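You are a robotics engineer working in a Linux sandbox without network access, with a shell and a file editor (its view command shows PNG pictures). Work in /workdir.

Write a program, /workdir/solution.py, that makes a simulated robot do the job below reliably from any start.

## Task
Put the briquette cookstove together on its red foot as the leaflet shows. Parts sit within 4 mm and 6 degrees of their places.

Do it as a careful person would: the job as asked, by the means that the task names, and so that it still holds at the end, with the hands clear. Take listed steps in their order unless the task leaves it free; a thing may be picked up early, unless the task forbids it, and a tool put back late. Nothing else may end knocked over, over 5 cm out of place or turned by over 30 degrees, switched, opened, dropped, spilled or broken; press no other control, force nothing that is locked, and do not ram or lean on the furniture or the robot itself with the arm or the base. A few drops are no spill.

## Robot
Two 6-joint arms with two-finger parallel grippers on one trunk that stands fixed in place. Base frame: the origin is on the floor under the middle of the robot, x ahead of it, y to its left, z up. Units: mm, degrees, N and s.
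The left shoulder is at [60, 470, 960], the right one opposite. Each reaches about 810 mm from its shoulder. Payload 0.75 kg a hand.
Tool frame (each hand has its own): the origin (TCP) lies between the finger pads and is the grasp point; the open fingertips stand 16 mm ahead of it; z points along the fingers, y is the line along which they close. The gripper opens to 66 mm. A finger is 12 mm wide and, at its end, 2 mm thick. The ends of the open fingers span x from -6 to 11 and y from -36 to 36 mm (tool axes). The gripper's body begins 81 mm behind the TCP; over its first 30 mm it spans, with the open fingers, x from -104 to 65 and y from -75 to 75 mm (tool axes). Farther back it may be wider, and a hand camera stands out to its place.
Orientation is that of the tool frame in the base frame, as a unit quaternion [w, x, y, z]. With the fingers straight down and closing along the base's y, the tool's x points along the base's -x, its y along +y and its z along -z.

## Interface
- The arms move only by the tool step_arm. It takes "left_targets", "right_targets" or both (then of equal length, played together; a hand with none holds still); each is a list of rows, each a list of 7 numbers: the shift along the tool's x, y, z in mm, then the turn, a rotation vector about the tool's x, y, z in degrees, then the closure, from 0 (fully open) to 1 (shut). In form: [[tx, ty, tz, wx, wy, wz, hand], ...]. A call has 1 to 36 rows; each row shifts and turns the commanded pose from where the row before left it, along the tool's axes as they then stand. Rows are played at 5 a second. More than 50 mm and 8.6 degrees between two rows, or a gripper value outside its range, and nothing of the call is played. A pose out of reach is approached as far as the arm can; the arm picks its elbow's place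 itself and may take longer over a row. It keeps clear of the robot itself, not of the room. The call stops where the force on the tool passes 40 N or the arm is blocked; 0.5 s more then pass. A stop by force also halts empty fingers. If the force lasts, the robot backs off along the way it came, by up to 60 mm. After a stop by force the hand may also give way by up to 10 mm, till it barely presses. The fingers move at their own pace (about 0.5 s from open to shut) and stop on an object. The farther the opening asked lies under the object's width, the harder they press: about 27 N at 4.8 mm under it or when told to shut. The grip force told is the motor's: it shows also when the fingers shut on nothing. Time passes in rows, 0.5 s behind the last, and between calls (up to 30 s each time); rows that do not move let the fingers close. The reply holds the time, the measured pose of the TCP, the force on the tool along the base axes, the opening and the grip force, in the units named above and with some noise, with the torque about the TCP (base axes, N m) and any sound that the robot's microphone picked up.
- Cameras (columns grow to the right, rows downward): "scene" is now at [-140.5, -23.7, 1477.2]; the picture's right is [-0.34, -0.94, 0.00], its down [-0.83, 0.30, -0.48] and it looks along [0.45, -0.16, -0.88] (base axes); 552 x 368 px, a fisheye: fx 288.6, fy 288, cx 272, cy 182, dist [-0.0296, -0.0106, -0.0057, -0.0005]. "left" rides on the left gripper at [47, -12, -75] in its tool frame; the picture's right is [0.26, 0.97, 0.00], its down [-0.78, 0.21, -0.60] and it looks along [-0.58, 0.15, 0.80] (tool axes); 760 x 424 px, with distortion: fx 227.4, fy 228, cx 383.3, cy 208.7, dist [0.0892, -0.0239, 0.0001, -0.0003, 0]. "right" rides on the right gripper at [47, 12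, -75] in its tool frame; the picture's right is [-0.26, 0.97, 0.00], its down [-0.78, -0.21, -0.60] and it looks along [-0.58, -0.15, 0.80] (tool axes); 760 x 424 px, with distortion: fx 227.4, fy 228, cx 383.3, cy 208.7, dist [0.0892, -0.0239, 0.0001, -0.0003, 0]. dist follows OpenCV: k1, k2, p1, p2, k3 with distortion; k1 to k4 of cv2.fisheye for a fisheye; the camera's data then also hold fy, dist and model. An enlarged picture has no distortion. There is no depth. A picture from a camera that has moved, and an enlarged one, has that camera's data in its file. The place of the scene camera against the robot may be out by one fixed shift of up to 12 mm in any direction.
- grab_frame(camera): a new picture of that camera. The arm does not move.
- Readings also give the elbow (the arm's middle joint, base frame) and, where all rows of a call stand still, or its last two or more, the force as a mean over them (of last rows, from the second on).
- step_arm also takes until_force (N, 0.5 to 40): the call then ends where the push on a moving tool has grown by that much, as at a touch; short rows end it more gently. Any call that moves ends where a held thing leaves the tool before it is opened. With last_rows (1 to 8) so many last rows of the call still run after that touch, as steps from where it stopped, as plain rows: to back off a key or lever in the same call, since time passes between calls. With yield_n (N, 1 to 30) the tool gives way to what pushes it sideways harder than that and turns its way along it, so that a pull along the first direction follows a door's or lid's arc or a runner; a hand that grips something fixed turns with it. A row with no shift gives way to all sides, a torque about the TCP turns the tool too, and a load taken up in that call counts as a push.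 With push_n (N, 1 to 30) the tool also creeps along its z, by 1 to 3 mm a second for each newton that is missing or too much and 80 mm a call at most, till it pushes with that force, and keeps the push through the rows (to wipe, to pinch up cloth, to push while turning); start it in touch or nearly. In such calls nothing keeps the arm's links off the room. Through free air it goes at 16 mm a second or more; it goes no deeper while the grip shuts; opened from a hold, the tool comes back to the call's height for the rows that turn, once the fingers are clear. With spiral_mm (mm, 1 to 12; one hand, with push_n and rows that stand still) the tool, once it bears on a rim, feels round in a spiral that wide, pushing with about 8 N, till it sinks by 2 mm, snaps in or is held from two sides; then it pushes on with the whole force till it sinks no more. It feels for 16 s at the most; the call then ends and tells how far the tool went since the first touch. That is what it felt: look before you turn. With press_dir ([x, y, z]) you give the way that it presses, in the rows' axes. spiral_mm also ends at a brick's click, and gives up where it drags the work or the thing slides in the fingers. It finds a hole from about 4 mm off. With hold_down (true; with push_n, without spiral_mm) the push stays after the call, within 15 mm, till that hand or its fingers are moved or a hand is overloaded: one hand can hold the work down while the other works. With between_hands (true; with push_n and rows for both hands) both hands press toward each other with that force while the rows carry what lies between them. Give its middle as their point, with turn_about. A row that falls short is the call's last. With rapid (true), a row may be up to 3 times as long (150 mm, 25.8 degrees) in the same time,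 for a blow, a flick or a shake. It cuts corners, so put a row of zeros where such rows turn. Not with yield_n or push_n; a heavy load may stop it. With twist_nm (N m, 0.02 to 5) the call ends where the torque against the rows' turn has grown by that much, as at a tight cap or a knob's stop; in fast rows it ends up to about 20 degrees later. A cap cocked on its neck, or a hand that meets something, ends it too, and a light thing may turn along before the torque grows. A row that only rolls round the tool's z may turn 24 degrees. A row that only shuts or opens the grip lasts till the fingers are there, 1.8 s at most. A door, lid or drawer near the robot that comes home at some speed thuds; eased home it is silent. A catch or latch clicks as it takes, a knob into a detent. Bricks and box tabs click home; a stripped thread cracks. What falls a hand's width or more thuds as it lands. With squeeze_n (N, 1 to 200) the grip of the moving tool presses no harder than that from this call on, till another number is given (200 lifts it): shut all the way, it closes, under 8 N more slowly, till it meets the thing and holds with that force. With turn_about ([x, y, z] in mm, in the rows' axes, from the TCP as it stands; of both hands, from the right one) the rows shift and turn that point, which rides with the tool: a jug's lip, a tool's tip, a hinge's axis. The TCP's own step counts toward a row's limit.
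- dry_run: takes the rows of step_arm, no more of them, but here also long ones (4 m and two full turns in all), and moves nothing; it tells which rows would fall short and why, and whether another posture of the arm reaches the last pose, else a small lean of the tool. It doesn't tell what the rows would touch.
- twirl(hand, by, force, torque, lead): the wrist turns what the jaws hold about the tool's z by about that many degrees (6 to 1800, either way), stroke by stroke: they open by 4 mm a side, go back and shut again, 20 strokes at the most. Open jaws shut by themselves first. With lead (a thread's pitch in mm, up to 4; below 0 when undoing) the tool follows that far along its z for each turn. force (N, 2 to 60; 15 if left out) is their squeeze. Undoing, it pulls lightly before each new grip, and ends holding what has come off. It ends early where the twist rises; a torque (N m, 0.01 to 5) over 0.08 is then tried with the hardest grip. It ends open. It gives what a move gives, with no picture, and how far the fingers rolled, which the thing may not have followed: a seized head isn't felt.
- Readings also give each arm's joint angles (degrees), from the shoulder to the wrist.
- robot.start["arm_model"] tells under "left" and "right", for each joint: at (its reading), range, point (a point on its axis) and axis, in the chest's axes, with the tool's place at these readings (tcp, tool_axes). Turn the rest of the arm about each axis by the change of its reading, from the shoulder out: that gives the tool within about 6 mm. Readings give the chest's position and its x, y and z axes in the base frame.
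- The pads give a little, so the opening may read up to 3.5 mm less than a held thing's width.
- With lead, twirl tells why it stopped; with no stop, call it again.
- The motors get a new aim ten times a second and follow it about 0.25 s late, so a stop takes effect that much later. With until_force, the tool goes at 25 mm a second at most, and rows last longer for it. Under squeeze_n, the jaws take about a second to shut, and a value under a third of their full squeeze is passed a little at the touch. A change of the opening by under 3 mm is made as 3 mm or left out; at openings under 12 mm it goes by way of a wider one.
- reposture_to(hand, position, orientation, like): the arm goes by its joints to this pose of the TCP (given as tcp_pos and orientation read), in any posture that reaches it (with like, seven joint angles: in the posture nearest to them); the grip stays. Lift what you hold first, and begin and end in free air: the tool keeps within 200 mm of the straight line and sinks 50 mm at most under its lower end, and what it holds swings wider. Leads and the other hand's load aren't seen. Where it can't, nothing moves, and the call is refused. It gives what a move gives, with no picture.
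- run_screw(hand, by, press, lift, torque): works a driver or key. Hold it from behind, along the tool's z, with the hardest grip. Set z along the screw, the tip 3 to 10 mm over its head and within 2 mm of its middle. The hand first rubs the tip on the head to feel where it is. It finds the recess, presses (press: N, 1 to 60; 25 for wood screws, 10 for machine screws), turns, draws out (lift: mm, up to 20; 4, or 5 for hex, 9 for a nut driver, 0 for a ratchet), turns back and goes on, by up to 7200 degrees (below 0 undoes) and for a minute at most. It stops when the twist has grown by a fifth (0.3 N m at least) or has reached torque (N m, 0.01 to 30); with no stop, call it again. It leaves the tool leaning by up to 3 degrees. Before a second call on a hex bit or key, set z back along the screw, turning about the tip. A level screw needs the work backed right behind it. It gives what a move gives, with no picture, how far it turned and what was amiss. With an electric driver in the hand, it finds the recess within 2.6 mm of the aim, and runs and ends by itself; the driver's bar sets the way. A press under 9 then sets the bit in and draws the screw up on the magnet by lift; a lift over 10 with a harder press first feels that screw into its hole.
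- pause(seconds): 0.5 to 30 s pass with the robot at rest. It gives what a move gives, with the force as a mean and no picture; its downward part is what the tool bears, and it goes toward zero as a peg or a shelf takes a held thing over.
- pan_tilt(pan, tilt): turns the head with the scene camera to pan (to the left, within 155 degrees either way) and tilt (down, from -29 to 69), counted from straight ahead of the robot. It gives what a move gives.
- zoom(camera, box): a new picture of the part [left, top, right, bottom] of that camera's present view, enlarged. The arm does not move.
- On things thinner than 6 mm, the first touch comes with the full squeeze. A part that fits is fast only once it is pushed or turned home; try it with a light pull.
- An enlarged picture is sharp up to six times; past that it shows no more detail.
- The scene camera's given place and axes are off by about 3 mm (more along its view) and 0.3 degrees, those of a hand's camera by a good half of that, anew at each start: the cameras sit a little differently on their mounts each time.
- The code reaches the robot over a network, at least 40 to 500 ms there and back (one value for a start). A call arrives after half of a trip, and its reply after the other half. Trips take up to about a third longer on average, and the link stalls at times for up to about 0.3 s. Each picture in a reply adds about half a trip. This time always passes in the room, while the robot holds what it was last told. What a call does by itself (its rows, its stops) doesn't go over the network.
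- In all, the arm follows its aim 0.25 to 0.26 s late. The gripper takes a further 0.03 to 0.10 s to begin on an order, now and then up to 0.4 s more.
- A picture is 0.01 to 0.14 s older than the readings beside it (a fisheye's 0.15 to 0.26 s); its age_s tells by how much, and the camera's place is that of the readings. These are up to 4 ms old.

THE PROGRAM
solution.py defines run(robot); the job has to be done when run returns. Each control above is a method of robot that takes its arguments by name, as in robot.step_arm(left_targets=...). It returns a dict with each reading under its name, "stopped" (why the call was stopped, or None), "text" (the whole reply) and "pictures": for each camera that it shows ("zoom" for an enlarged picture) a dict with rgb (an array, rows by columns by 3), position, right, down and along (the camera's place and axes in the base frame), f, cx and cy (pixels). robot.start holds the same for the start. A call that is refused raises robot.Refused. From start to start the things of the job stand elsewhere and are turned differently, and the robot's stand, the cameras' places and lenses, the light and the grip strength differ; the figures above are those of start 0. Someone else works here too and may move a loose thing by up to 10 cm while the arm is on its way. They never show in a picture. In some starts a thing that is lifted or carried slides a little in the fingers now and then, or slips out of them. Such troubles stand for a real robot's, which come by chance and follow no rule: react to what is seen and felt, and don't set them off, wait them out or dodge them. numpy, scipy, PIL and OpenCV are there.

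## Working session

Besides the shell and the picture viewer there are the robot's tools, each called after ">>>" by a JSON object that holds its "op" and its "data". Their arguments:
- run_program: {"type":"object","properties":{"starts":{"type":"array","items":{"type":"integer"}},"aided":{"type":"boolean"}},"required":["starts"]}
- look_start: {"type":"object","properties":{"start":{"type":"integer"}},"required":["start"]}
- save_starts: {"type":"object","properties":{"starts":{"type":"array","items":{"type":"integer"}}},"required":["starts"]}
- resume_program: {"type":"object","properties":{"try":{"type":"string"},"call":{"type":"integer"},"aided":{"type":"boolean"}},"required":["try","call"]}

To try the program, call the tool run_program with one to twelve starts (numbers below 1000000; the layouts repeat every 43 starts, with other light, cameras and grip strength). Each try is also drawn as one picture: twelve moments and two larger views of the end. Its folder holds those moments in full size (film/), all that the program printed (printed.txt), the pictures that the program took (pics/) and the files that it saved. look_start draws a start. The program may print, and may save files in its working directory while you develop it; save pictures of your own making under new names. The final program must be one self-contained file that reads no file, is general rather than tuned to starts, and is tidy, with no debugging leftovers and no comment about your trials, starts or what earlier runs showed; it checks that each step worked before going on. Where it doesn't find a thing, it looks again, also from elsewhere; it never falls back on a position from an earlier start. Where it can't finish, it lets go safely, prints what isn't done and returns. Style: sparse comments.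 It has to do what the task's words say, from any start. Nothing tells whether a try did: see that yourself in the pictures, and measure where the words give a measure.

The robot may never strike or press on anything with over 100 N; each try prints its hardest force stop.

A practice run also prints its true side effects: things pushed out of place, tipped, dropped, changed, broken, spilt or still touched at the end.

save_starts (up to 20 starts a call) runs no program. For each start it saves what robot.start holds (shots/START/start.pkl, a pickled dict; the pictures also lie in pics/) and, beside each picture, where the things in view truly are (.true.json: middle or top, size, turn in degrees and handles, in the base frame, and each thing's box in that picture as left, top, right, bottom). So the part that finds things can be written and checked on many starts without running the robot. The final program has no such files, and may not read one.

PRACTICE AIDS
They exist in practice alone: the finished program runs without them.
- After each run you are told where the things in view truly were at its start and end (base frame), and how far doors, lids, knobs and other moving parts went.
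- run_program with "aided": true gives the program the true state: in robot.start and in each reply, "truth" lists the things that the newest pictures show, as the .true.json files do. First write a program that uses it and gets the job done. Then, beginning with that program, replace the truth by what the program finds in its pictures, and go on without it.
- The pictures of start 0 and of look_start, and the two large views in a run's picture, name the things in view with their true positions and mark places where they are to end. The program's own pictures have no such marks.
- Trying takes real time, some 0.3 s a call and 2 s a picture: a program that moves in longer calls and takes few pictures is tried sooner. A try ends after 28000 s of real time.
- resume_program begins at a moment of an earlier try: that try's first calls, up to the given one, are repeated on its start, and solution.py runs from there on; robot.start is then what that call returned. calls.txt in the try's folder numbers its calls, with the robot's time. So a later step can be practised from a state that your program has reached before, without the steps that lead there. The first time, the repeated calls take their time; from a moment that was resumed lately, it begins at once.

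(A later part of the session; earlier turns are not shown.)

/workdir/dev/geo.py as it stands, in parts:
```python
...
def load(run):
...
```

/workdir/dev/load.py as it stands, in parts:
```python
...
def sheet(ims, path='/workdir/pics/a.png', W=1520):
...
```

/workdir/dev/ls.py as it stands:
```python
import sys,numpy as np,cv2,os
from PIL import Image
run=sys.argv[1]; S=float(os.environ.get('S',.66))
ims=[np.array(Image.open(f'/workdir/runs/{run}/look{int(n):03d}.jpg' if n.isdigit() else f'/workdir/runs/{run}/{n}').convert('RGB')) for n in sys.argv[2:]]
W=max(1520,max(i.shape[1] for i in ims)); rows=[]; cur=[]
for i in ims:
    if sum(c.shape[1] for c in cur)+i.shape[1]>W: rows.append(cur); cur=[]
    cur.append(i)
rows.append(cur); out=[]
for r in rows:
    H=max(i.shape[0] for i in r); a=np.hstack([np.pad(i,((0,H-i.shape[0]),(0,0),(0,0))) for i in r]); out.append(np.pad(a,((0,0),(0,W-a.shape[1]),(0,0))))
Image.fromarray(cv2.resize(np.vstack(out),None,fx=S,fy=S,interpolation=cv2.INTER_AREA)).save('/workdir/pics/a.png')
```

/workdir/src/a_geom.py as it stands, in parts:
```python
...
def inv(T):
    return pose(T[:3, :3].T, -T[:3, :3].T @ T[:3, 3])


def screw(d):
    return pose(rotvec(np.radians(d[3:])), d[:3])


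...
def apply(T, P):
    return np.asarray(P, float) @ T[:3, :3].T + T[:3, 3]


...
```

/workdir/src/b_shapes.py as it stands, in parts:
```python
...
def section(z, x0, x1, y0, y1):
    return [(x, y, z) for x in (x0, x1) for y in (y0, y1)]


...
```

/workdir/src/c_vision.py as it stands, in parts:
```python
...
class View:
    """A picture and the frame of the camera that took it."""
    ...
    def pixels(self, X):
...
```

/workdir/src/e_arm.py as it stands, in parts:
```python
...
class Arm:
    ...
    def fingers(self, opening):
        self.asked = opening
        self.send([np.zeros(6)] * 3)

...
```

```bash
cd /workdir && for r in runs/01[2-9]_start*; do grep -H "TROUBLE" $r/log.txt | cut -c1-170; done; cat dev/lifts.py | head -30
```

```text
runs/012_start0/log.txt:151  203 TROUBLE the holder has been moved
runs/012_start0/log.txt:483  638 TROUBLE the ring has been moved
runs/012_start0/log.txt:611  807 TROUBLE the rest does not go into its place
runs/012_start0/log.txt:691  902 TROUBLE the rest does not go into its place
runs/012_start0/log.txt:771  996 TROUBLE the rest does not go into its place
runs/012_start0/log.txt:852 1092 TROUBLE the rest does not go into its place
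runs/012_start0/log.txt:938 1193 TROUBLE the rest does not go into its place
runs/012_start0/log.txt:1012 1279 TROUBLE the rest does not go into its place
runs/012_start0/log.txt:1087 1367 TROUBLE the rest does not go into its place
runs/012_start0/log.txt:1162 1454 TROUBLE the rest does not go into its place
runs/012_start0/log.txt:1240 1547 TROUBLE the rest does not go into its place
runs/012_start0/log.txt:1317 1638 TROUBLE the rest does not go into its place
runs/012_start0/log.txt:1387 1721 TROUBLE the rest does not go into its place
runs/012_start0/log.txt:1468 1817 TROUBLE the rest does not go into its place
runs/012_start1/log.txt:476  662 TROUBLE the rest is not seen where it should be
runs/012_start18/log.txt:303  344 TROUBLE the ring has been moved
runs/012_start18/log.txt:368  432 TROUBLE the left arm was stopped in row 6 (left hand): the arm was blocked; the commanded pose is now the measured one
runs/012_start18/log.txt:370  434 TROUBLE the left arm was stopped in row 4 (left hand): the force on the tool passed its limit at 40 N (the readings are from after the s
runs/012_start18/log.txt:382  458 TROUBLE the grate is not seen where it should be
runs/012_start18/log.txt:393  485 TROUBLE a place is out of the left arm's reach
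runs/016_start0/log.txt: 49   74 TROUBLE the foot is not seen where it should be
runs/016_start0/log.txt:211  290 TROUBLE the ring has been moved
runs/016_start0/log.txt:316  433 TROUBLE the ring has been moved
runs/016_start11/log.txt: 47   60 TROUBLE the foot is not seen where it should be
runs/016_start13/log.txt:  0    0 TROUBLE -0.0015151515151514694 is not a number from 0 to 1
runs/016_start13/log.txt:  0    0 TROUBLE -0.0015151515151514694 is not a number from 0 to 1
runs/016_start13/log.txt:  0    0 TROUBLE -0.0015151515151514694 is not a number from 0 to 1
runs/016_start13/log.txt:  0    0 TROUBLE -0.0015151515151514694 is not a number from 0 to 1
runs/016_start13/log.txt:  0    0 TROUBLE -0.0015151515151514694 is not a number from 0 to 1
runs/016_start13/log.txt:  0    0 TROUBLE -0.0015151515151514694 is not a number from 0 to 1
runs/016_start13/log.txt:  0    0 TROUBLE -0.0015151515151514694 is not a number from 0 to 1
runs/016_start13/log.txt:  0    0 TROUBLE -0.0015151515151514694 is not a number from 0 to 1
runs/016_start13/log.txt:  0    0 TROUBLE -0.0015151515151514694 is not a number from 0 to 1
runs/016_start13/log.txt:  0    0 TROUBLE -0.0015151515151514694 is not a number from 0 to 1
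runs/016_start13/log.txt:  0    0 TROUBLE -0.0015151515151514694 is not a number from 0 to 1
runs/016_start13/log.txt:  0    0 TROUBLE -0.0015151515151514694 is not a number from 0 to 1
runs/016_start14/log.txt:411  491 TROUBLE the ring has been moved
runs/016_start16/log.txt:434  503 TROUBLE no clear way for the right hand
runs/016_start2/log.txt:  0    0 TROUBLE -0.0015151515151514694 is not a number from 0 to 1
runs/016_start2/log.txt:  0    0 TROUBLE -0.0015151515151514694 is not a number from 0 to 1
runs/016_start2/log.txt:  0    0 TROUBLE -0.0015151515151514694 is not a number from 0 to 1
runs/016_start2/log.txt:  0    0 TROUBLE -0.0015151515151514694 is not a number from 0 to 1
runs/016_start2/log.txt:  0    0 TROUBLE -0.0015151515151514694 is not a number from 0 to 1
runs/016_start2/log.txt:  0    0 TROUBLE -0.0015151515151514694 is not a number from 0 to 1
runs/016_start2/log.txt:  0    0 TROUBLE -0.0015151515151514694 is not a number from 0 to 1
runs/016_start2/log.txt:  0    0 TROUBLE -0.0015151515151514694 is not a number from 0 to 1
runs/016_start2/log.txt:  0    0 TROUBLE -0.0015151515151514694 is not a number from 0 to 1
runs/016_start2/log.txt:  0    0 TROUBLE -0.0015151515151514694 is not a number from 0 to 1
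runs/016_start2/log.txt:  0    0 TROUBLE -0.0015151515151514694 is not a number from 0 to 1
runs/016_start2/log.txt:  0    0 TROUBLE -0.0015151515151514694 is not a number from 0 to 1
runs/016_start3/log.txt:  0    0 TROUBLE -0.0015151515151514694 is not a number from 0 to 1
runs/016_start3/log.txt:  0    0 TROUBLE -0.0015151515151514694 is not a number from 0 to 1
runs/016_start3/log.txt:  0    0 TROUBLE -0.0015151515151514694 is not a number from 0 to 1
runs/016_start3/log.txt:  0    0 TROUBLE -0.0015151515151514694 is not a number from 0 to 1
runs/016_start3/log.txt:  0    0 TROUBLE -0.0015151515151514694 is not a number from 0 to 1
runs/016_start3/log.txt:  0    0 TROUBLE -0.0015151515151514694 is not a number from 0 to 1
runs/016_start3/log.txt:  0    0 TROUBLE -0.0015151515151514694 is not a number from 0 to 1
runs/016_start3/log.txt:  0    0 TROUBLE -0.0015151515151514694 is not a number from 0 to 1
runs/016_start3/log.txt:  0    0 TROUBLE -0.0015151515151514694 is not a number from 0 to 1
runs/016_start3/log.txt:  0    0 TROUBLE -0.0015151515151514694 is not a number from 0 to 1
runs/016_start3/log.txt:  0    0 TROUBLE -0.0015151515151514694 is not a number from 0 to 1
runs/016_start3/log.txt:  0    0 TROUBLE -0.0015151515151514694 is not a number from 0 to 1
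runs/016_start5/log.txt:299  385 TROUBLE the ring has been moved
runs/016_start6/log.txt: 21   12 TROUBLE the foot is not to be found
runs/016_start6/log.txt:130  179 TROUBLE a place is out of the right arm's reach
runs/016_start7/log.txt: 66   80 TROUBLE the ring has been moved
runs/016_start7/log.txt:205  249 TROUBLE the ring has been moved
runs/016_start7/log.txt:301  371 TROUBLE the ring has been moved
runs/016_start7/log.txt:355  445 TROUBLE the ring has been moved
runs/016_start7/log.txt:411  520 TROUBLE the ring has been moved
runs/016_start7/log.txt:515  670 TROUBLE the holder has been moved
runs/016_start7/log.txt:530  701 TROUBLE the holder has been moved
runs/016_start7/log.txt:659  864 TROUBLE the rest does not go into its place
runs/016_start7/log.txt:746  967 TROUBLE the rest does not go into its place
runs/016_start7/log.txt:822 1069 TROUBLE the ring does not sit right
runs/016_start7/log.txt:913 1220 TROUBLE the rest does not sit right
runs/016_start7/log.txt:966 1293 TROUBLE the rest does not sit right
runs/016_start9/log.txt:134  147 TROUBLE a place is out of the right arm's reach
runs/016_start9/log.txt:143  166 TROUBLE there is no room to put the cup down
runs/016_start9/log.txt:148  172 TROUBLE there is no room to put the cup down
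runs/016_start9/log.txt:153  178 TROUBLE there is no room to put the cup down
runs/016_start9/log.txt:158  184 TROUBLE there is no room to put the cup down
runs/016_start9/log.txt:163  190 TROUBLE there is no room to put the cup down
runs/016_start9/log.txt:168  196 TROUBLE there is no room to put the cup down
runs/016_start9/log.txt:173  201 TROUBLE there is no room to put the cup down
runs/016_start9/log.txt:178  207 TROUBLE there is no room to put the cup down
runs/016_start9/log.txt:183  213 TROUBLE there is no room to put the cup down
runs/016_start9/log.txt:188  219 TROUBLE there is no room to put the cup down
runs/016_start9/log.txt:193  224 TROUBLE there is no room to put the cup down
runs/019_start1/log.txt: 22   32 TROUBLE the cup is not seen where it should be
runs/019_start10/log.txt: 91  119 TROUBLE the cup does not sit right
runs/019_start13/log.txt: 45   53 TROUBLE the foot is not seen where it should be
runs/019_start13/log.txt:306  327 TROUBLE the left arm was stopped in row 2 (left hand): the force on the tool passed its limit at 46 N (the readings are from after the s
runs/019_start17/log.txt: 22   30 TROUBLE the foot is not seen where it should be
runs/019_start17/log.txt:216  281 TROUBLE the cup does not go into its place
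runs/019_start17/log.txt:297  395 TROUBLE the cup does not go into its place
runs/019_start17/log.txt:383  516 TROUBLE the cup does not go into its place
runs/019_start17/log.txt:465  628 TROUBLE the cup does not go into its place
runs/019_start17/log.txt:673  939 TROUBLE the left arm was stopped in row 7 (left hand): the force on the tool passed its limit at 40 N (the readings are from after the s
runs/019_start17/log.txt:677  946 TROUBLE the left arm was stopped in row 4 (left hand): the force on the tool passed its limit at 40 N (the readings are from after the s
runs/019_start17/log.txt:680  950 TROUBLE the left arm was stopped in row 4 (left hand): the force on the tool passed its limit at 40 N (the readings are from after the s
runs/019_start17/log.txt:911 1324 TROUBLE the right arm was stopped in row 5 (right hand): the held thing left the tool; the commanded pose is now the measured one
runs/019_start19/log.txt:313  471 TROUBLE the liner is not seen where it should be
runs/019_start3/log.txt:295  362 TROUBLE the left arm was stopped in row 1 (left hand): the force on the tool passed its limit at 40 N (the readings are from after the st
runs/019_start8/log.txt:264  400 TROUBLE the pillar is not seen on its seat
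runs/019_start9/log.txt:155  163 TROUBLE the ring has been moved
exec(open('/workdir/dev/load.py').read())
rows = []
for run in sorted(glob.glob('/workdir/runs/01[69]_start*')):
    if not os.path.exists(run + '/plays.pkl') or not glob.glob(run + '/snap*'): continue
    job = restore(sorted(glob.glob(run + '/snap*'))[-1])['job']
    plays = {p[1]: p for p in pickle.load(open(run + '/plays.pkl', 'rb'))}
    for l in open(run + '/log.txt'):
        w = l.split()
        if len(w) > 4 and w[2] == 'plan': part, tilt = w[4], w[-1]
        if len(w) > 4 and w[2] == 'tow': part = None
        if len(w) > 3 and w[2] == 'at' and part and int(w[0]) + 2 in plays:
            name, call, q0, h0, lag, goal, h, q, _, force = plays[int(w[0]) + 2]
            arm = job.left if name == 'left' else job.right
            p0, p = (arm.frames(x)[0][:3, 3] for x in (q0, q))
            wrist = p0 - WRIST * arm.frames(q0)[0][:3, 2]; d = (p0 - arm.shoulder) * (1, 1, 0)
            rows.append((part, norm((wrist - arm.shoulder)[:2]), norm(d), os.path.basename(run), tilt, (p - p0)[2], (p - p0) @ unit(d), (q - goal - lag + 1.2)[1], force @ unit(d), force[2]))
for part in SEATS:
    r = sorted([x for x in rows if x[0] == part], key=lambda x: -x[1])
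    for x in r[:7 if part not in ('pillar', 'rest', 'cup') else 2] + r[-1:]: print('%-7s wrist %.0f tcp %.0f %s t%s rise %.1f out %.1f servo %.1f Fr %.0f Fz %.0f' % x)grep: runs/013_start18/log.txt: No such file or directory
grep: runs/014_start18/log.txt: No such file or directory
grep: runs/015_start18/log.txt: No such file or directory
```

```bash
cd /workdir && sed -n '125,140p' runs/019_start3/log.txt | cut -c1-220; ls runs/019_start3 | head -20; ls runs/019_start3 | tail; cat runs/019_start3/printed.txt
```

```text
255  304 plan left pillar 0.02 width 12 low 30 tilt 0.0
257  312    look057 pillar [6.0] |l 0.89/63 d1.0,0.3 all 0.96
260  315    look058 pillar [2.0] |l 0.94/63 d0.4,0.1 all 0.97
265  322 at grip [-0.4 -0.2 -1.1]
268  326    look059 pillar [6.1] |l 0.88/34 d2.2,1.4 all 0.91
268  326 held [-1.1 -0.6  0.3 -0.1  1.4 -0. ] 6.7
272  338    look060 pillar+foot [3.3, 4.9] |l 0.88/34 d1.0,0.2|r 0.88/52 d2.2,0.4|l 0.86/72 d2.7,0.4|r 0.95/58 d0.7,0.3 all 0.96
272  338 align [ 1.1  4.3 39.1]
280  346    look061 pillar+foot [2.2, 2.8] |l 0.82/33 d0.6,0.6|r 0.85/52 d1.0,0.7|l 0.90/88 d0.5,0.2|r 0.95/55 d0.2,0.0 all 0.95
280  346 align [ 2.7 -1.8 37.6]
291  357    look062 pillar+foot [2.1, 2.6] |l 0.88/32 d0.7,0.6|r 0.91/54 d1.0,0.7|l 0.93/85 d0.5,0.2|r 0.91/56 d0.2,0.0 all 0.96
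291  357 align [ 2.5 -2.  36.1]
295  362 STOPPED stopped in row 1 (left hand): the force on the tool passed its limit at 40 N (the readings are from after the stop); the commanded pose is now the measured one
295  362 TROUBLE the left arm was stopped in row 1 (left hand): the force on the tool passed its limit at 40 N (the readings are from after the stop); the commanded pose is now the measured one
305  377 Traceback (most recent call last):
  File "solution.py", line 1785, in run
calls.txt
film
film.png
log.txt
look001.jpg
look002.jpg
look003.jpg
look004.jpg
look005.jpg
look006.jpg
look007.jpg
look008.jpg
look009.jpg
look010.jpg
look011.jpg
look012.jpg
look013.jpg
look014.jpg
look015.jpg
look016.jpg
look061.jpg
look062.jpg
pics
plays.pkl
printed.txt
snap0149_released.pkl
snap0204_released.pkl
snap0252_released.pkl
snap0295_trouble.pkl
solution.py
EXC KeyError: 'pillar'
```

```bash
cd /workdir && S=1 python dev/ls.py 019_start3 58 59 60 62
```

```text
(no output)
```

View /workdir/pics/a.png

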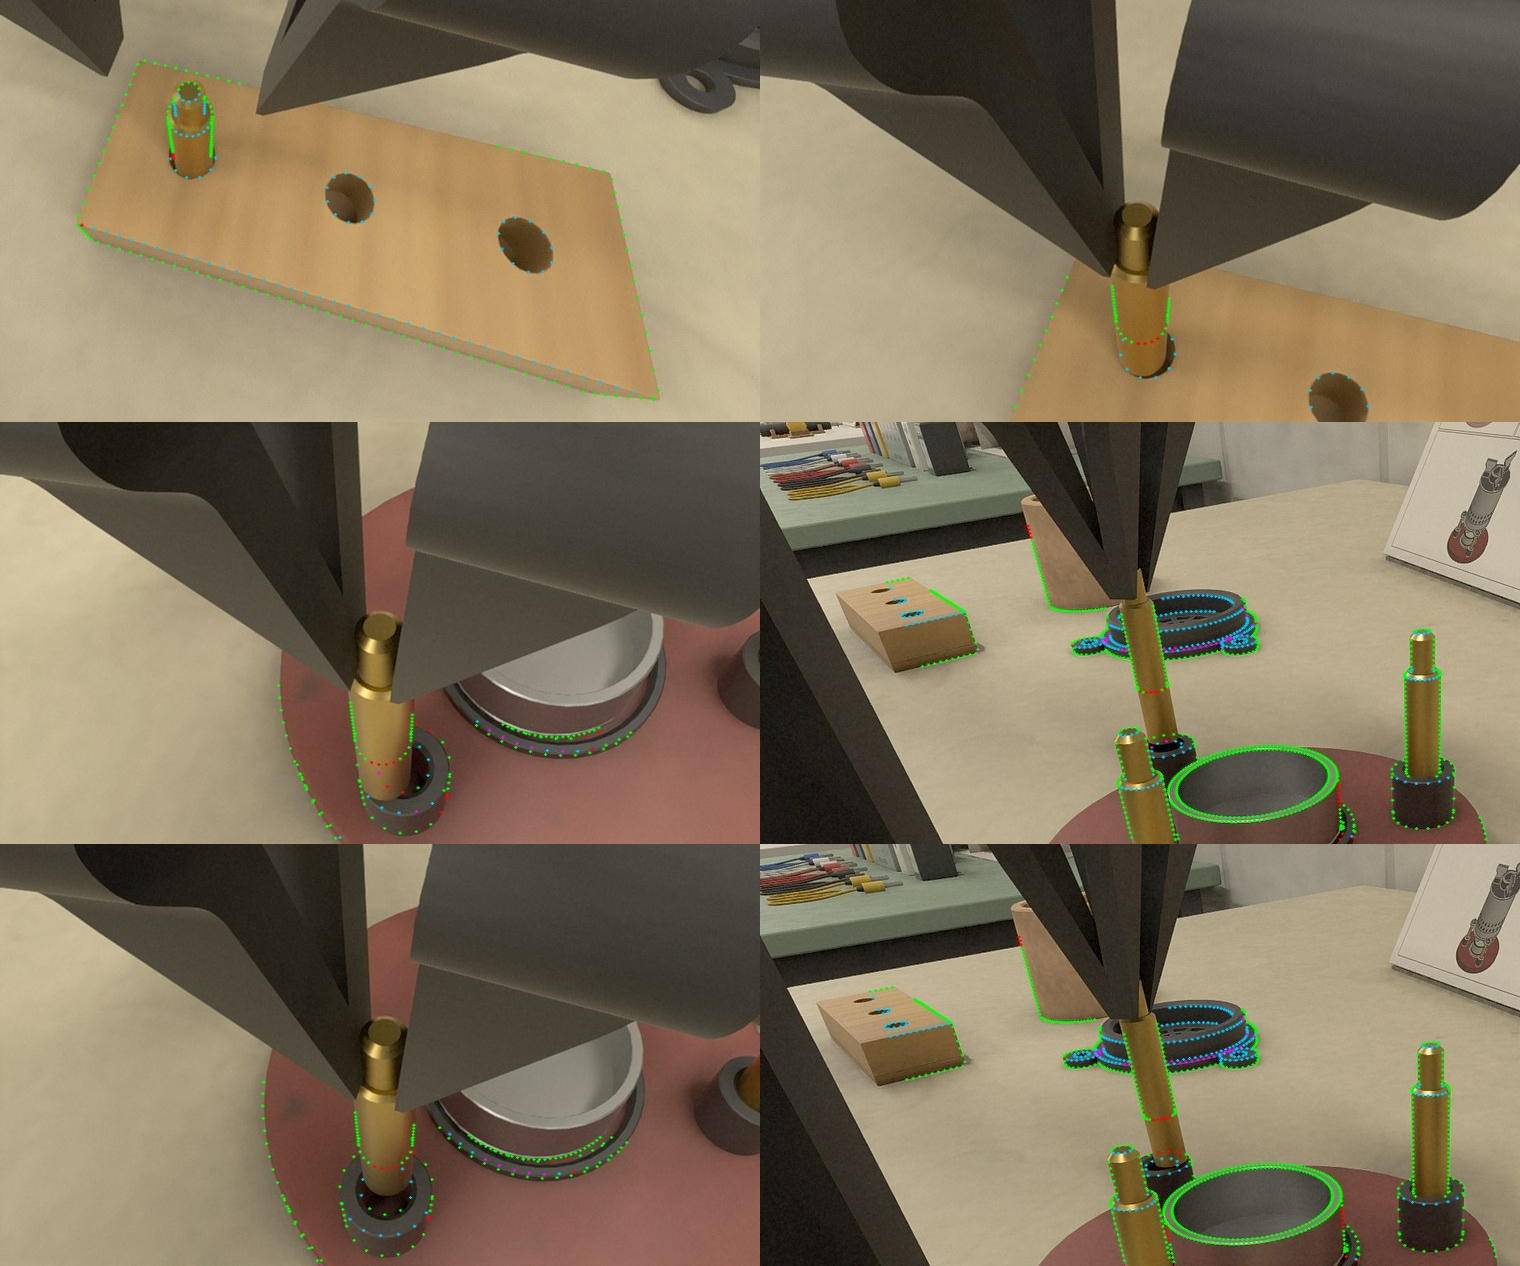

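```bash
cd /workdir && cat dev/downs.py; python dev/downs.py pillar 019_start1 019_start2 019_start4 019_start8 019_start9 019_start10 019_start12 019_start17 019_start18 019_start19 | cut -c1-200
```

```text
import glob, sys, re, os
want = sys.argv[1]
for run in sorted(sum((glob.glob('/workdir/runs/%s_start*' % r) for r in sys.argv[2:]), [])):
    part, seq, out = None, [], []
    for l in open(run + '/log.txt'):
        w = l.split()
        if len(w) < 3: continue
        if w[2] == 'plan': part, tilt = w[4], w[-1]
        if part != want: continue
        v = [float(x) for x in re.findall(r'-?\d+\.\d*', l.split(w[2], 1)[1])]
        if w[2] == 'down': seq.append('%.1f(%.0f)' % (v[2], v[5]) if v[5] > 7 else '%.1f' % v[2])
        if w[2] == 'wiggled': seq.append('W')
        if w[2] == 'align' and seq:
            if any('(' in s for s in seq[:-2]) or v[2] > 2: out.append('t%s %s => %s' % (tilt, ' '.join(seq), v))
            else: out.append(None)
            seq = []
    print(os.path.basename(run), len(out), 'tries'); [print('    ', o) for o in out if o]
```

```bash
cd /workdir && python dev/downs.py rest 019_start1 019_start2 019_start4 019_start9 019_start10 019_start12 019_start17 019_start18 019_start19 | cut -c1-200; cat dev/f2.py | head -70
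```

```text
exec(open('/workdir/dev/load.py').read())
from scipy.optimize import least_squares
from scipy.sparse import lil_matrix
data = []
for i, s in enumerate((17, 0, 1, 2, 3, 4, 5, 6)):
    for d in pickle.load(open('/workdir/runs/021_start%d/fingers.pkl' % s, 'rb')):
        if d['zoom']:
            d['k'] = 2 * i + (d['side'] < 0); d['view'] = View(d['pic'], None); data.append(d)
ZU = -4
def corners(m): return np.array(section(m[0], m[1], m[2], m[3], m[4]) + section(ZU, m[5], m[6], m[7], m[8]))
m = np.array([16, -3, 6.5, 0, 2, -10.8, 13.2, 1, 12.]); E = np.zeros((16, 6))
def proj(d, s, m, e):
    Q = (corners(m) + [0, d['opening'] / 2, 0]) * [1, s, 1]
    return d['view'].pixels(apply(inv(d['mount'] @ screw(e)), Q))
def observe(reach):
    obs = []
    for d in data:
        v = d['view']; g = v.blurred(1)[..., 0]
        for s in (1, -1):
            uv = proj(d, s, m, E[d['k']]); hull = ConvexHull(uv).vertices; c = uv.mean(0)
            for a, b in zip(hull, np.roll(hull, -1)):
                if min(a, b) > 3 or norm(uv[a] - uv[b]) < 6: continue
                t = unit(uv[b] - uv[a]); n = t[::-1] * (1, -1); n *= np.sign(n @ (uv[a] - c))
                for f in np.linspace(.15, .85, 8 if norm(uv[a] - uv[b]) > 25 else 2):
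                    p = uv[a] + f * (uv[b] - uv[a])
                    if not v.inside(p, 5): continue
                    R = int(reach * v.f / 105) + 2; ss = np.arange(-R, R + 1.)
                    prof = v.sample((p + ss[:, None] * n)[None], g)[0]; gr = prof[2:] - prof[:-2]; k = gr[1:-1].argmax() + 1
                    if gr[k] < .08: continue
                    off = ss[k + 1] + np.clip((gr[k - 1] - gr[k + 1]) / (2 * min(gr[k - 1] - 2 * gr[k] + gr[k + 1], -1e-6)), -.5, .5)
                    obs.append((id(d), s, a, b, *(p + off * n)))
    return obs
D = {id(d): d for d in data}
def solve(obs, scale, free):
    global m, E
    groups = {}
    for o in obs: groups.setdefault(o[:2], []).append(o[2:])
    groups = {k: np.array(v) for k, v in groups.items()}
    m0 = m.copy()
    def res(x):
        mm, EE = x[:9], x[9:].reshape(16, 6); out = []
        for (i, s), g in groups.items():
            d = D[i]; uv = proj(d, s, mm, EE[d['k']]); a, b = uv[g[:, 0].astype(int)], uv[g[:, 1].astype(int)]
            t = unit(b - a); r = (g[:, 2] - a[:, 0]) * t[:, 1] - (g[:, 3] - a[:, 1]) * t[:, 0]
            r = r * 105 / d['view'].f / scale
            out.append(r / np.sqrt(1 + r * r / 4) * .5)
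        return np.concatenate(out + [(EE / (1.5, 1.5, 2.5, .2, .2, .2)).ravel(), (mm - m0) / free])
    r = least_squares(res, np.r_[m, E.ravel()], max_nfev=12)
    m, E = r.x[:9], r.x[9:].reshape(16, 6)
    rr = r.fun[:len(obs)] * 2 * scale
    print(len(obs), 'median |r| %.3f' % np.median(abs(rr)), m.round(2), flush=True)
np.set_printoptions(precision=2)
for reach, scale, free in ((8, 2, .3), (4, 1, 1), (2.5, .5, 3), (1.2, .25, 3), (.7, .15, 3)): solve(observe(reach), scale, free)
print(E, E.mean(0), E.std(0))
print('tool axes', np.array([d['mount'][:3, :3] @ E[d['k'], :3] for d in data[::1] if d['opening'] > 60]).round(1))
ims = []
for d in data[:8:1]:
    if round(d['opening']) not in (66, 8, 7, 9): continue
    im = (255 * (d['pic']['rgb'] / 255.) ** .55).astype(np.uint8).copy()
    for s in (1, -1):
        uv = proj(d, s, m, E[d['k']])
        for a, b in ((0, 1), (0, 2), (1, 3), (2, 3), (0, 4), (1, 5), (2, 6), (3, 7)):
            cv2.line(im, tuple((uv[a] * 16).astype(int)), tuple((uv[b] * 16).astype(int)), (0, 255, 0), 1, cv2.LINE_AA, 4)
    ims.append(im[::-1, ::-1])
sheet(ims); pickle.dump((m, E), open('/workdir/dev/finger_fit.pkl', 'wb'))
```

```bash
cd /workdir && python dev/downs.py pillar 019 | cut -c1-220; python dev/downs.py rest 019 | cut -c1-220
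```

```text
019_start1 3 tries
019_start10 3 tries
     t18.0 19.9 17.9 17.7(7) 11.1 7.2 3.6 -0.1 => [-0.2, 0.4, -0.1]
     t0.0 15.9 12.7 8.9 6.3 5.8(10) W -0.4(9) => [-0.5, 0.3, 0.9]
019_start12 4 tries
     t9.0 17.4(8) 17.3(8) W 17.1(8) => [-2.1, 1.3, 17.8]
019_start13 2 tries
     t18.0 20.5 17.6 16.5 16.4(8) 13.1 7.1 3.2 0.7 => [-0.2, 0.3, 2.6]
019_start17 4 tries
     t9.0 18.8 17.9(10) 17.9(8) W 17.4(14) => [0.7, -2.8, 18.2]
     t0.0 17.5 17.0 13.1 10.8 6.6 4.7(9) 4.4(13) W -0.4(13) => [-0.3, -0.1, -0.9]
019_start18 3 tries
     t36.0 18.0 15.6 15.5 W 8.1 6.1 4.4(7) 1.1 0.9(8) 0.9(9) 0.8(13) => [0.4, -0.7, 0.7]
019_start19 3 tries
     t9.0 16.3 15.9 W 8.8 5.6(8) 4.7(15) 4.2(16) 3.2(12) 2.7(13) 0.6(12) => [-0.4, 0.3, 0.3]
     t0.0 18.8 16.1 16.0(10) 10.5 6.0 4.4(7) 4.3(9) W 0.2(14) => [-0.1, 0.3, 0.2]
019_start2 3 tries
019_start3 2 tries
019_start4 4 tries
     t0.0 17.8(10) 17.9(7) W 17.6(12) => [2.8, 0.0, 18.3]
     t0.0 19.0 17.9(12) 18.0 W 9.3 3.6 0.5 => [-0.0, -0.7, 0.1]
019_start8 3 tries
     t0.0 18.4(8) 18.3(11) W 15.8(12) 15.4(13) W 10.7(12) 10.7(13) 8.1(14) 7.9(12) 5.6(12) 3.4(15) 1.2(13) -2.7(14) => [1.4, 4.7, -2.8]
019_start9 3 tries
019_start1 3 tries
     t9.0 13.8 11.1 11.1(15) 2.9 0.0 => [-0.2, -0.4, 0.0]
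019_start10 3 tries
     t27.0 11.7(10) 8.0 4.1 0.2(10) => [0.4, 0.4, 0.1]
     t18.0 14.4 14.5 11.3 11.1(10) W 1.4 0.1 => [0.1, 0.0, 0.1]
019_start12 5 tries
     t18.0 19.0 16.1 13.1(9) 13.1(14) W 13.2(10) => [0.6, -2.5, 13.2]
019_start13 0 tries
019_start17 1 tries
019_start18 3 tries
019_start19 3 tries
     t27.0 13.4 11.0 8.1 3.9 1.2(9) 1.1(13) 1.1 1.1 1.1(12) => [0.7, 0.1, 0.1]
019_start2 3 tries
     t18.0 13.8 12.5 11.3(9) 11.1(8) W 0.4 => [-0.9, -0.0, 0.2]
019_start3 0 tries
019_start4 3 tries
019_start8 0 tries
019_start9 3 tries
```

```bash
cd /workdir && cat > dev/sp.py <<'E'
exec(open('/workdir/dev/load.py').read())
ims=[]
for s in range(0,16):
    st=pickle.load(open('/workdir/shots/%d/start.pkl'%s,'rb'))
    for n in ('left','right'):
        ims.append(cv2.resize(st['pictures'][n]['rgb'][::-1,::-1],None,fx=.5,fy=.5,interpolation=cv2.INTER_AREA))
sheet(ims)
E
python dev/sp.py
```

```text
(no output)
```

View /workdir/pics/a.png

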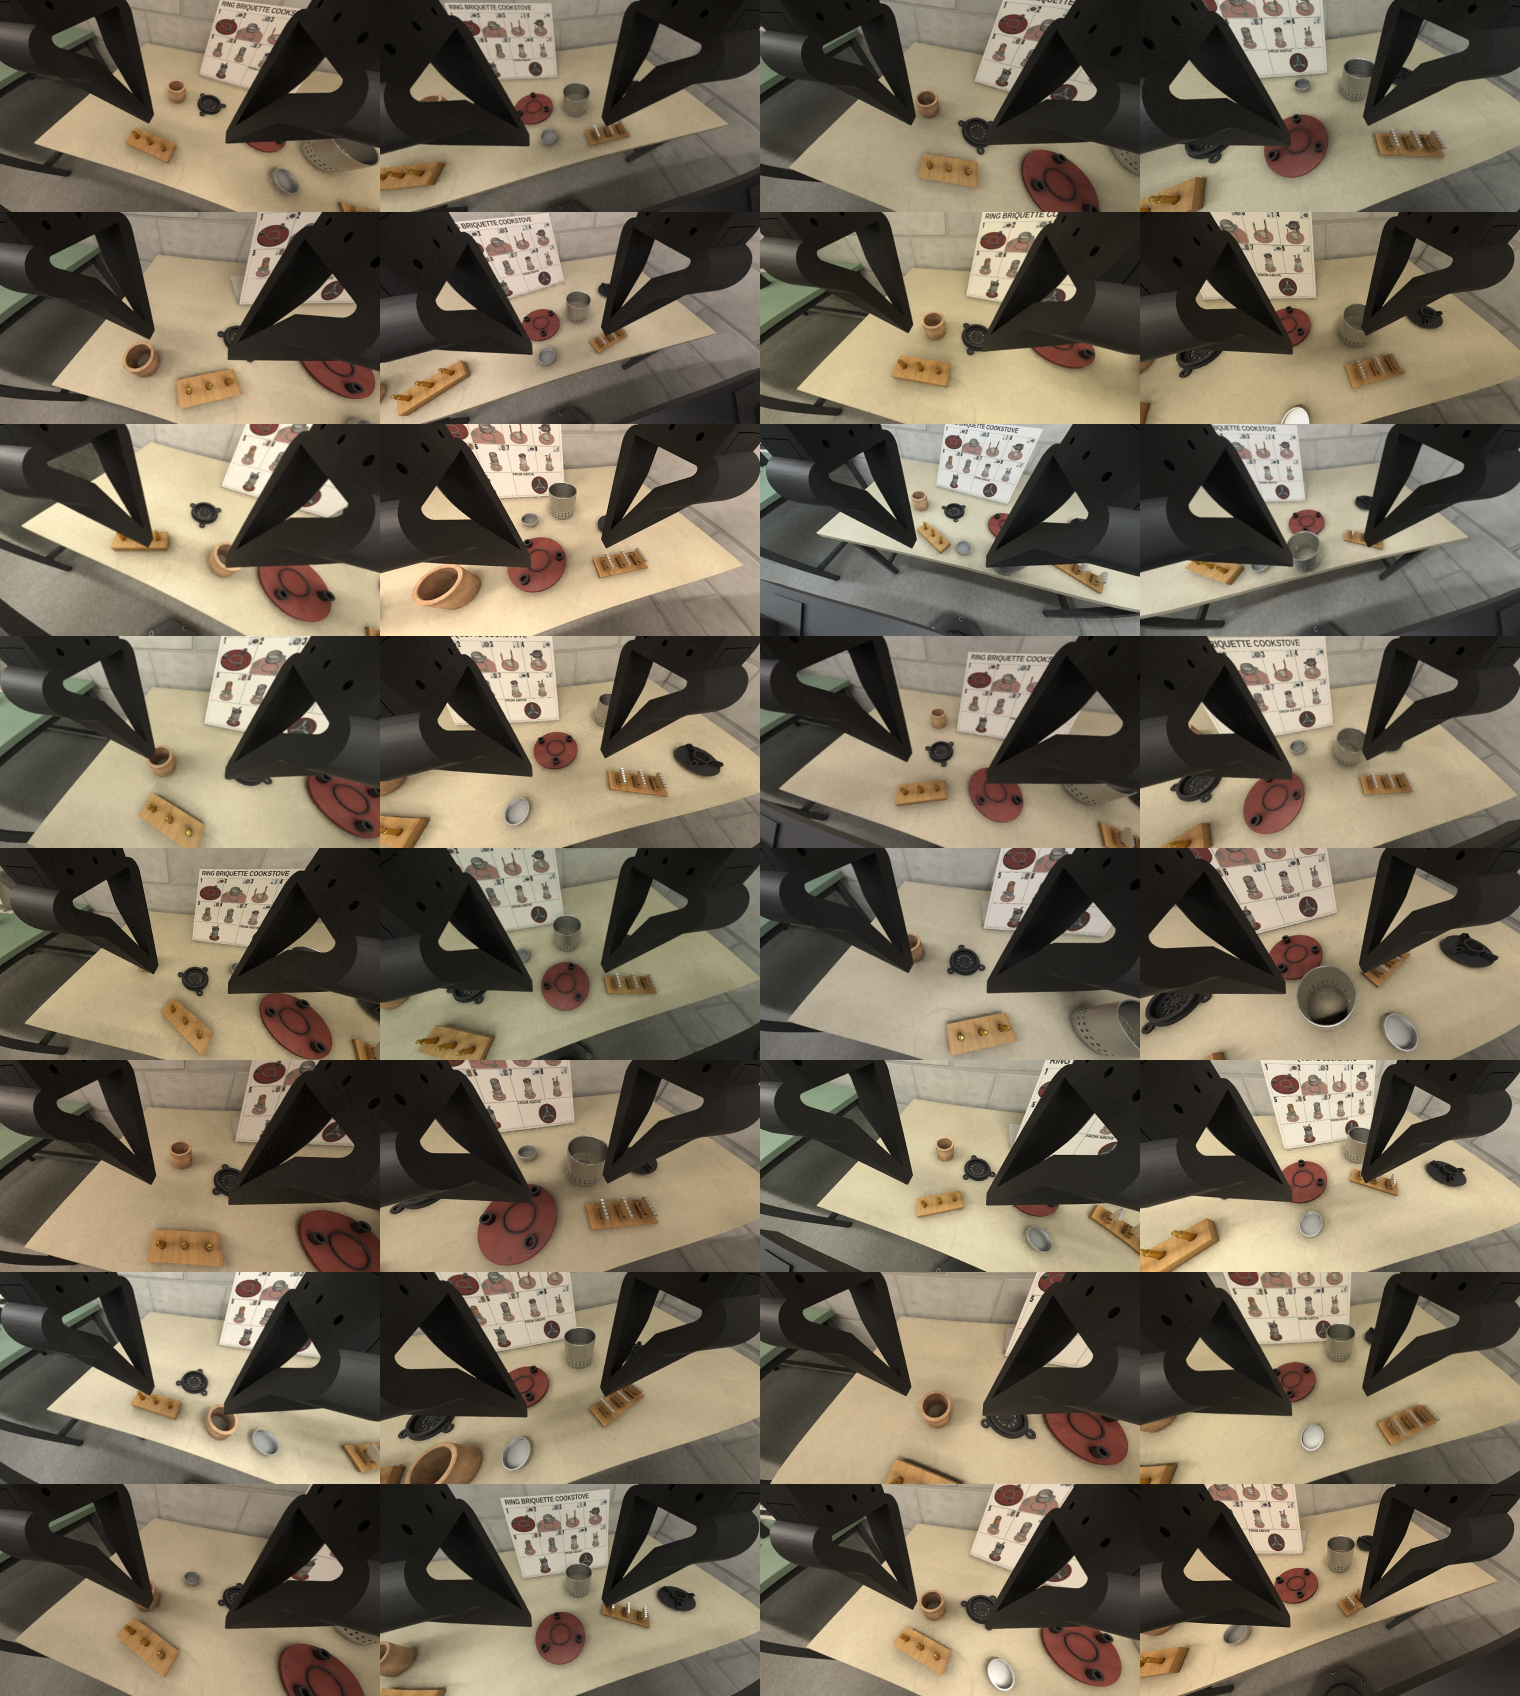

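```bash
cd /workdir && for p in cup grate liner jacket ring; do echo == $p; python dev/downs.py $p 019 | grep -v " [01] tries$" | cut -c1-200 | awk '!/019_start17/ || 1' | head -24; done
```

```text
== cup
019_start10 2 tries
     t36.0 2.3 2.3(8) 0.9(11) 0.9(11) 0.8(12) => [0.3, 2.4, 1.2]
019_start12 2 tries
     t9.0 4.6 2.2 0.7 => [2.1, -2.4, 30.9]
019_start13 2 tries
     t0.0 8.2 4.9 1.4 -0.1(8) => [0.4, -0.8, 32.7]
019_start17 17 tries
     t18.0 4.1(8) 3.9(11) W 3.6(10) => [-0.0, -2.0, 3.9]
     t18.0 4.2 3.4 3.1 W 3.1(10) => [1.8, -1.6, 3.0]
     t18.0 5.1 4.1 3.8 W 4.2(15) => [0.9, -3.4, 4.3]
     t18.0 4.4 4.0(9) W 4.0(12) => [0.7, -2.3, 4.3]
     t18.0 5.4 3.4 3.3(8) W 2.7(13) => [1.9, -2.2, 2.9]
     t18.0 4.0 3.2 2.7(11) W 2.8(11) => [1.5, -1.6, 3.0]
     t18.0 6.6 4.1 3.0 2.8 W 2.6(12) => [1.8, -1.9, 2.9]
     t18.0 3.6 2.9 2.9 W 2.8(13) => [2.0, -2.0, 2.8]
     t18.0 4.3 3.0 3.0 W 2.6(12) => [2.0, -1.9, 2.9]
     t18.0 4.8 3.7 3.6(11) W 3.7(14) => [0.5, -3.2, 4.0]
     t18.0 5.0 3.8 3.9(10) W 3.8(13) => [0.4, -2.5, 4.0]
     t18.0 3.9 3.3 W 2.4(11) 2.4(13) W 2.5(13) => [2.0, -2.1, 2.8]
     t18.0 3.5(10) 3.5(12) W 3.6(13) => [0.5, -2.5, 3.6]
     t18.0 3.9 3.4(8) W 3.4(12) => [0.8, -3.4, 3.6]
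     t18.0 5.8 3.1 2.6 2.3 => [1.4, -1.4, 2.7]
     t18.0 5.6 3.5 3.4(8) W 3.0(13) => [1.1, -3.3, 3.6]
     t18.0 5.6 2.5 2.0 1.1(8) 1.2(10) 1.1(13) 0.9(16) 0.9(17) => [1.0, -1.2, 1.3]
== grate
== liner
     t18.0 14.5 11.9 6.6 1.7 1.1 1.0(9) 1.0(11) 0.9(12) 1.1 => [0.8, 0.8, 0.4]
019_start12 2 tries
     t9.0 9.0 5.2 1.7 1.2 1.2 => [3.7, -0.4, 48.9]
     t9.0 17.8 12.0 10.2 6.2 1.6 0.9(11) 0.8 0.8 0.9(12) 0.9(9) => [-0.2, 0.3, 0.1]
019_start4 2 tries
     t18.0 8.4 5.3 3.5 3.5(8) 3.4(14) => [2.0, 3.4, 40.5]
     t18.0 13.5 13.3 8.3 6.1 5.1 1.4 1.4 1.3(9) 1.3(12) 1.3(10) => [0.7, 0.7, 0.1]
== jacket
019_start18 2 tries
     t27.0 10.3 6.8 3.5 0.7 => [2.0, 3.6, 89.3]
     t27.0 10.7 9.1 9.1 5.6 2.4 1.3 1.0 0.9(9) 0.9(11) 1.1 => [0.5, 0.5, 0.3]
019_start9 2 tries
     t0.0 5.3 4.2 3.6(12) 3.5(14) 3.5(13) => [7.6, -6.2, 99.2]
== ring
     t18.0 7.4 4.3 2.3 2.2(13) 2.1(11) 1.3(14) -1.8 => [-0.5, 1.0, -0.2]
```

```bash
cd /workdir && cat > dev/f3.py <<'E'
exec(open('/workdir/dev/load.py').read())
m,E=pickle.load(open('/workdir/dev/finger_fit.pkl','rb'))
ims=[]
for i,s in enumerate((17,0)):
  for d in pickle.load(open('/workdir/runs/021_start%d/fingers.pkl'%s,'rb')):
    if d['side']<0 or d['zoom'] or i==0: continue
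    v=View(d['pic'],None); k=2*i
    Z=2
    im=cv2.resize((255*(d['pic']['rgb']/255.)**.45).astype(np.uint8),None,fx=Z,fy=Z,interpolation=cv2.INTER_CUBIC)
    a=m[1:5]; b=m[5:9]
    def sec(z): return np.array(section(z,*(a+(b-a)*(m[0]-z)/(m[0]+4))))
    for sd in (1,-1):
        pr=lambda Q: (v.pixels(apply(inv(d['mount']@screw(E[k])),(Q+[0,d['opening']/2,0])*[1,sd,1]))+.5)*Z-.5
        for z,c in zip((17,-4,-15,-25,-35,-45),((0,255,0),(0,255,0),(255,255,0),(255,0,0),(255,0,255),(0,255,255))):
            for p in pr(sec(z)): cv2.circle(im,tuple((p*16).astype(int)),30,c,-1,cv2.LINE_AA,4)
    print(d['opening'])
    ims.append(im[::-1,::-1][:620,330:1090] if d['opening']<60 else im[::-1,::-1][:620])
sheet(ims)
E
python dev/f3.py
```

```text
66.0
24.1
```

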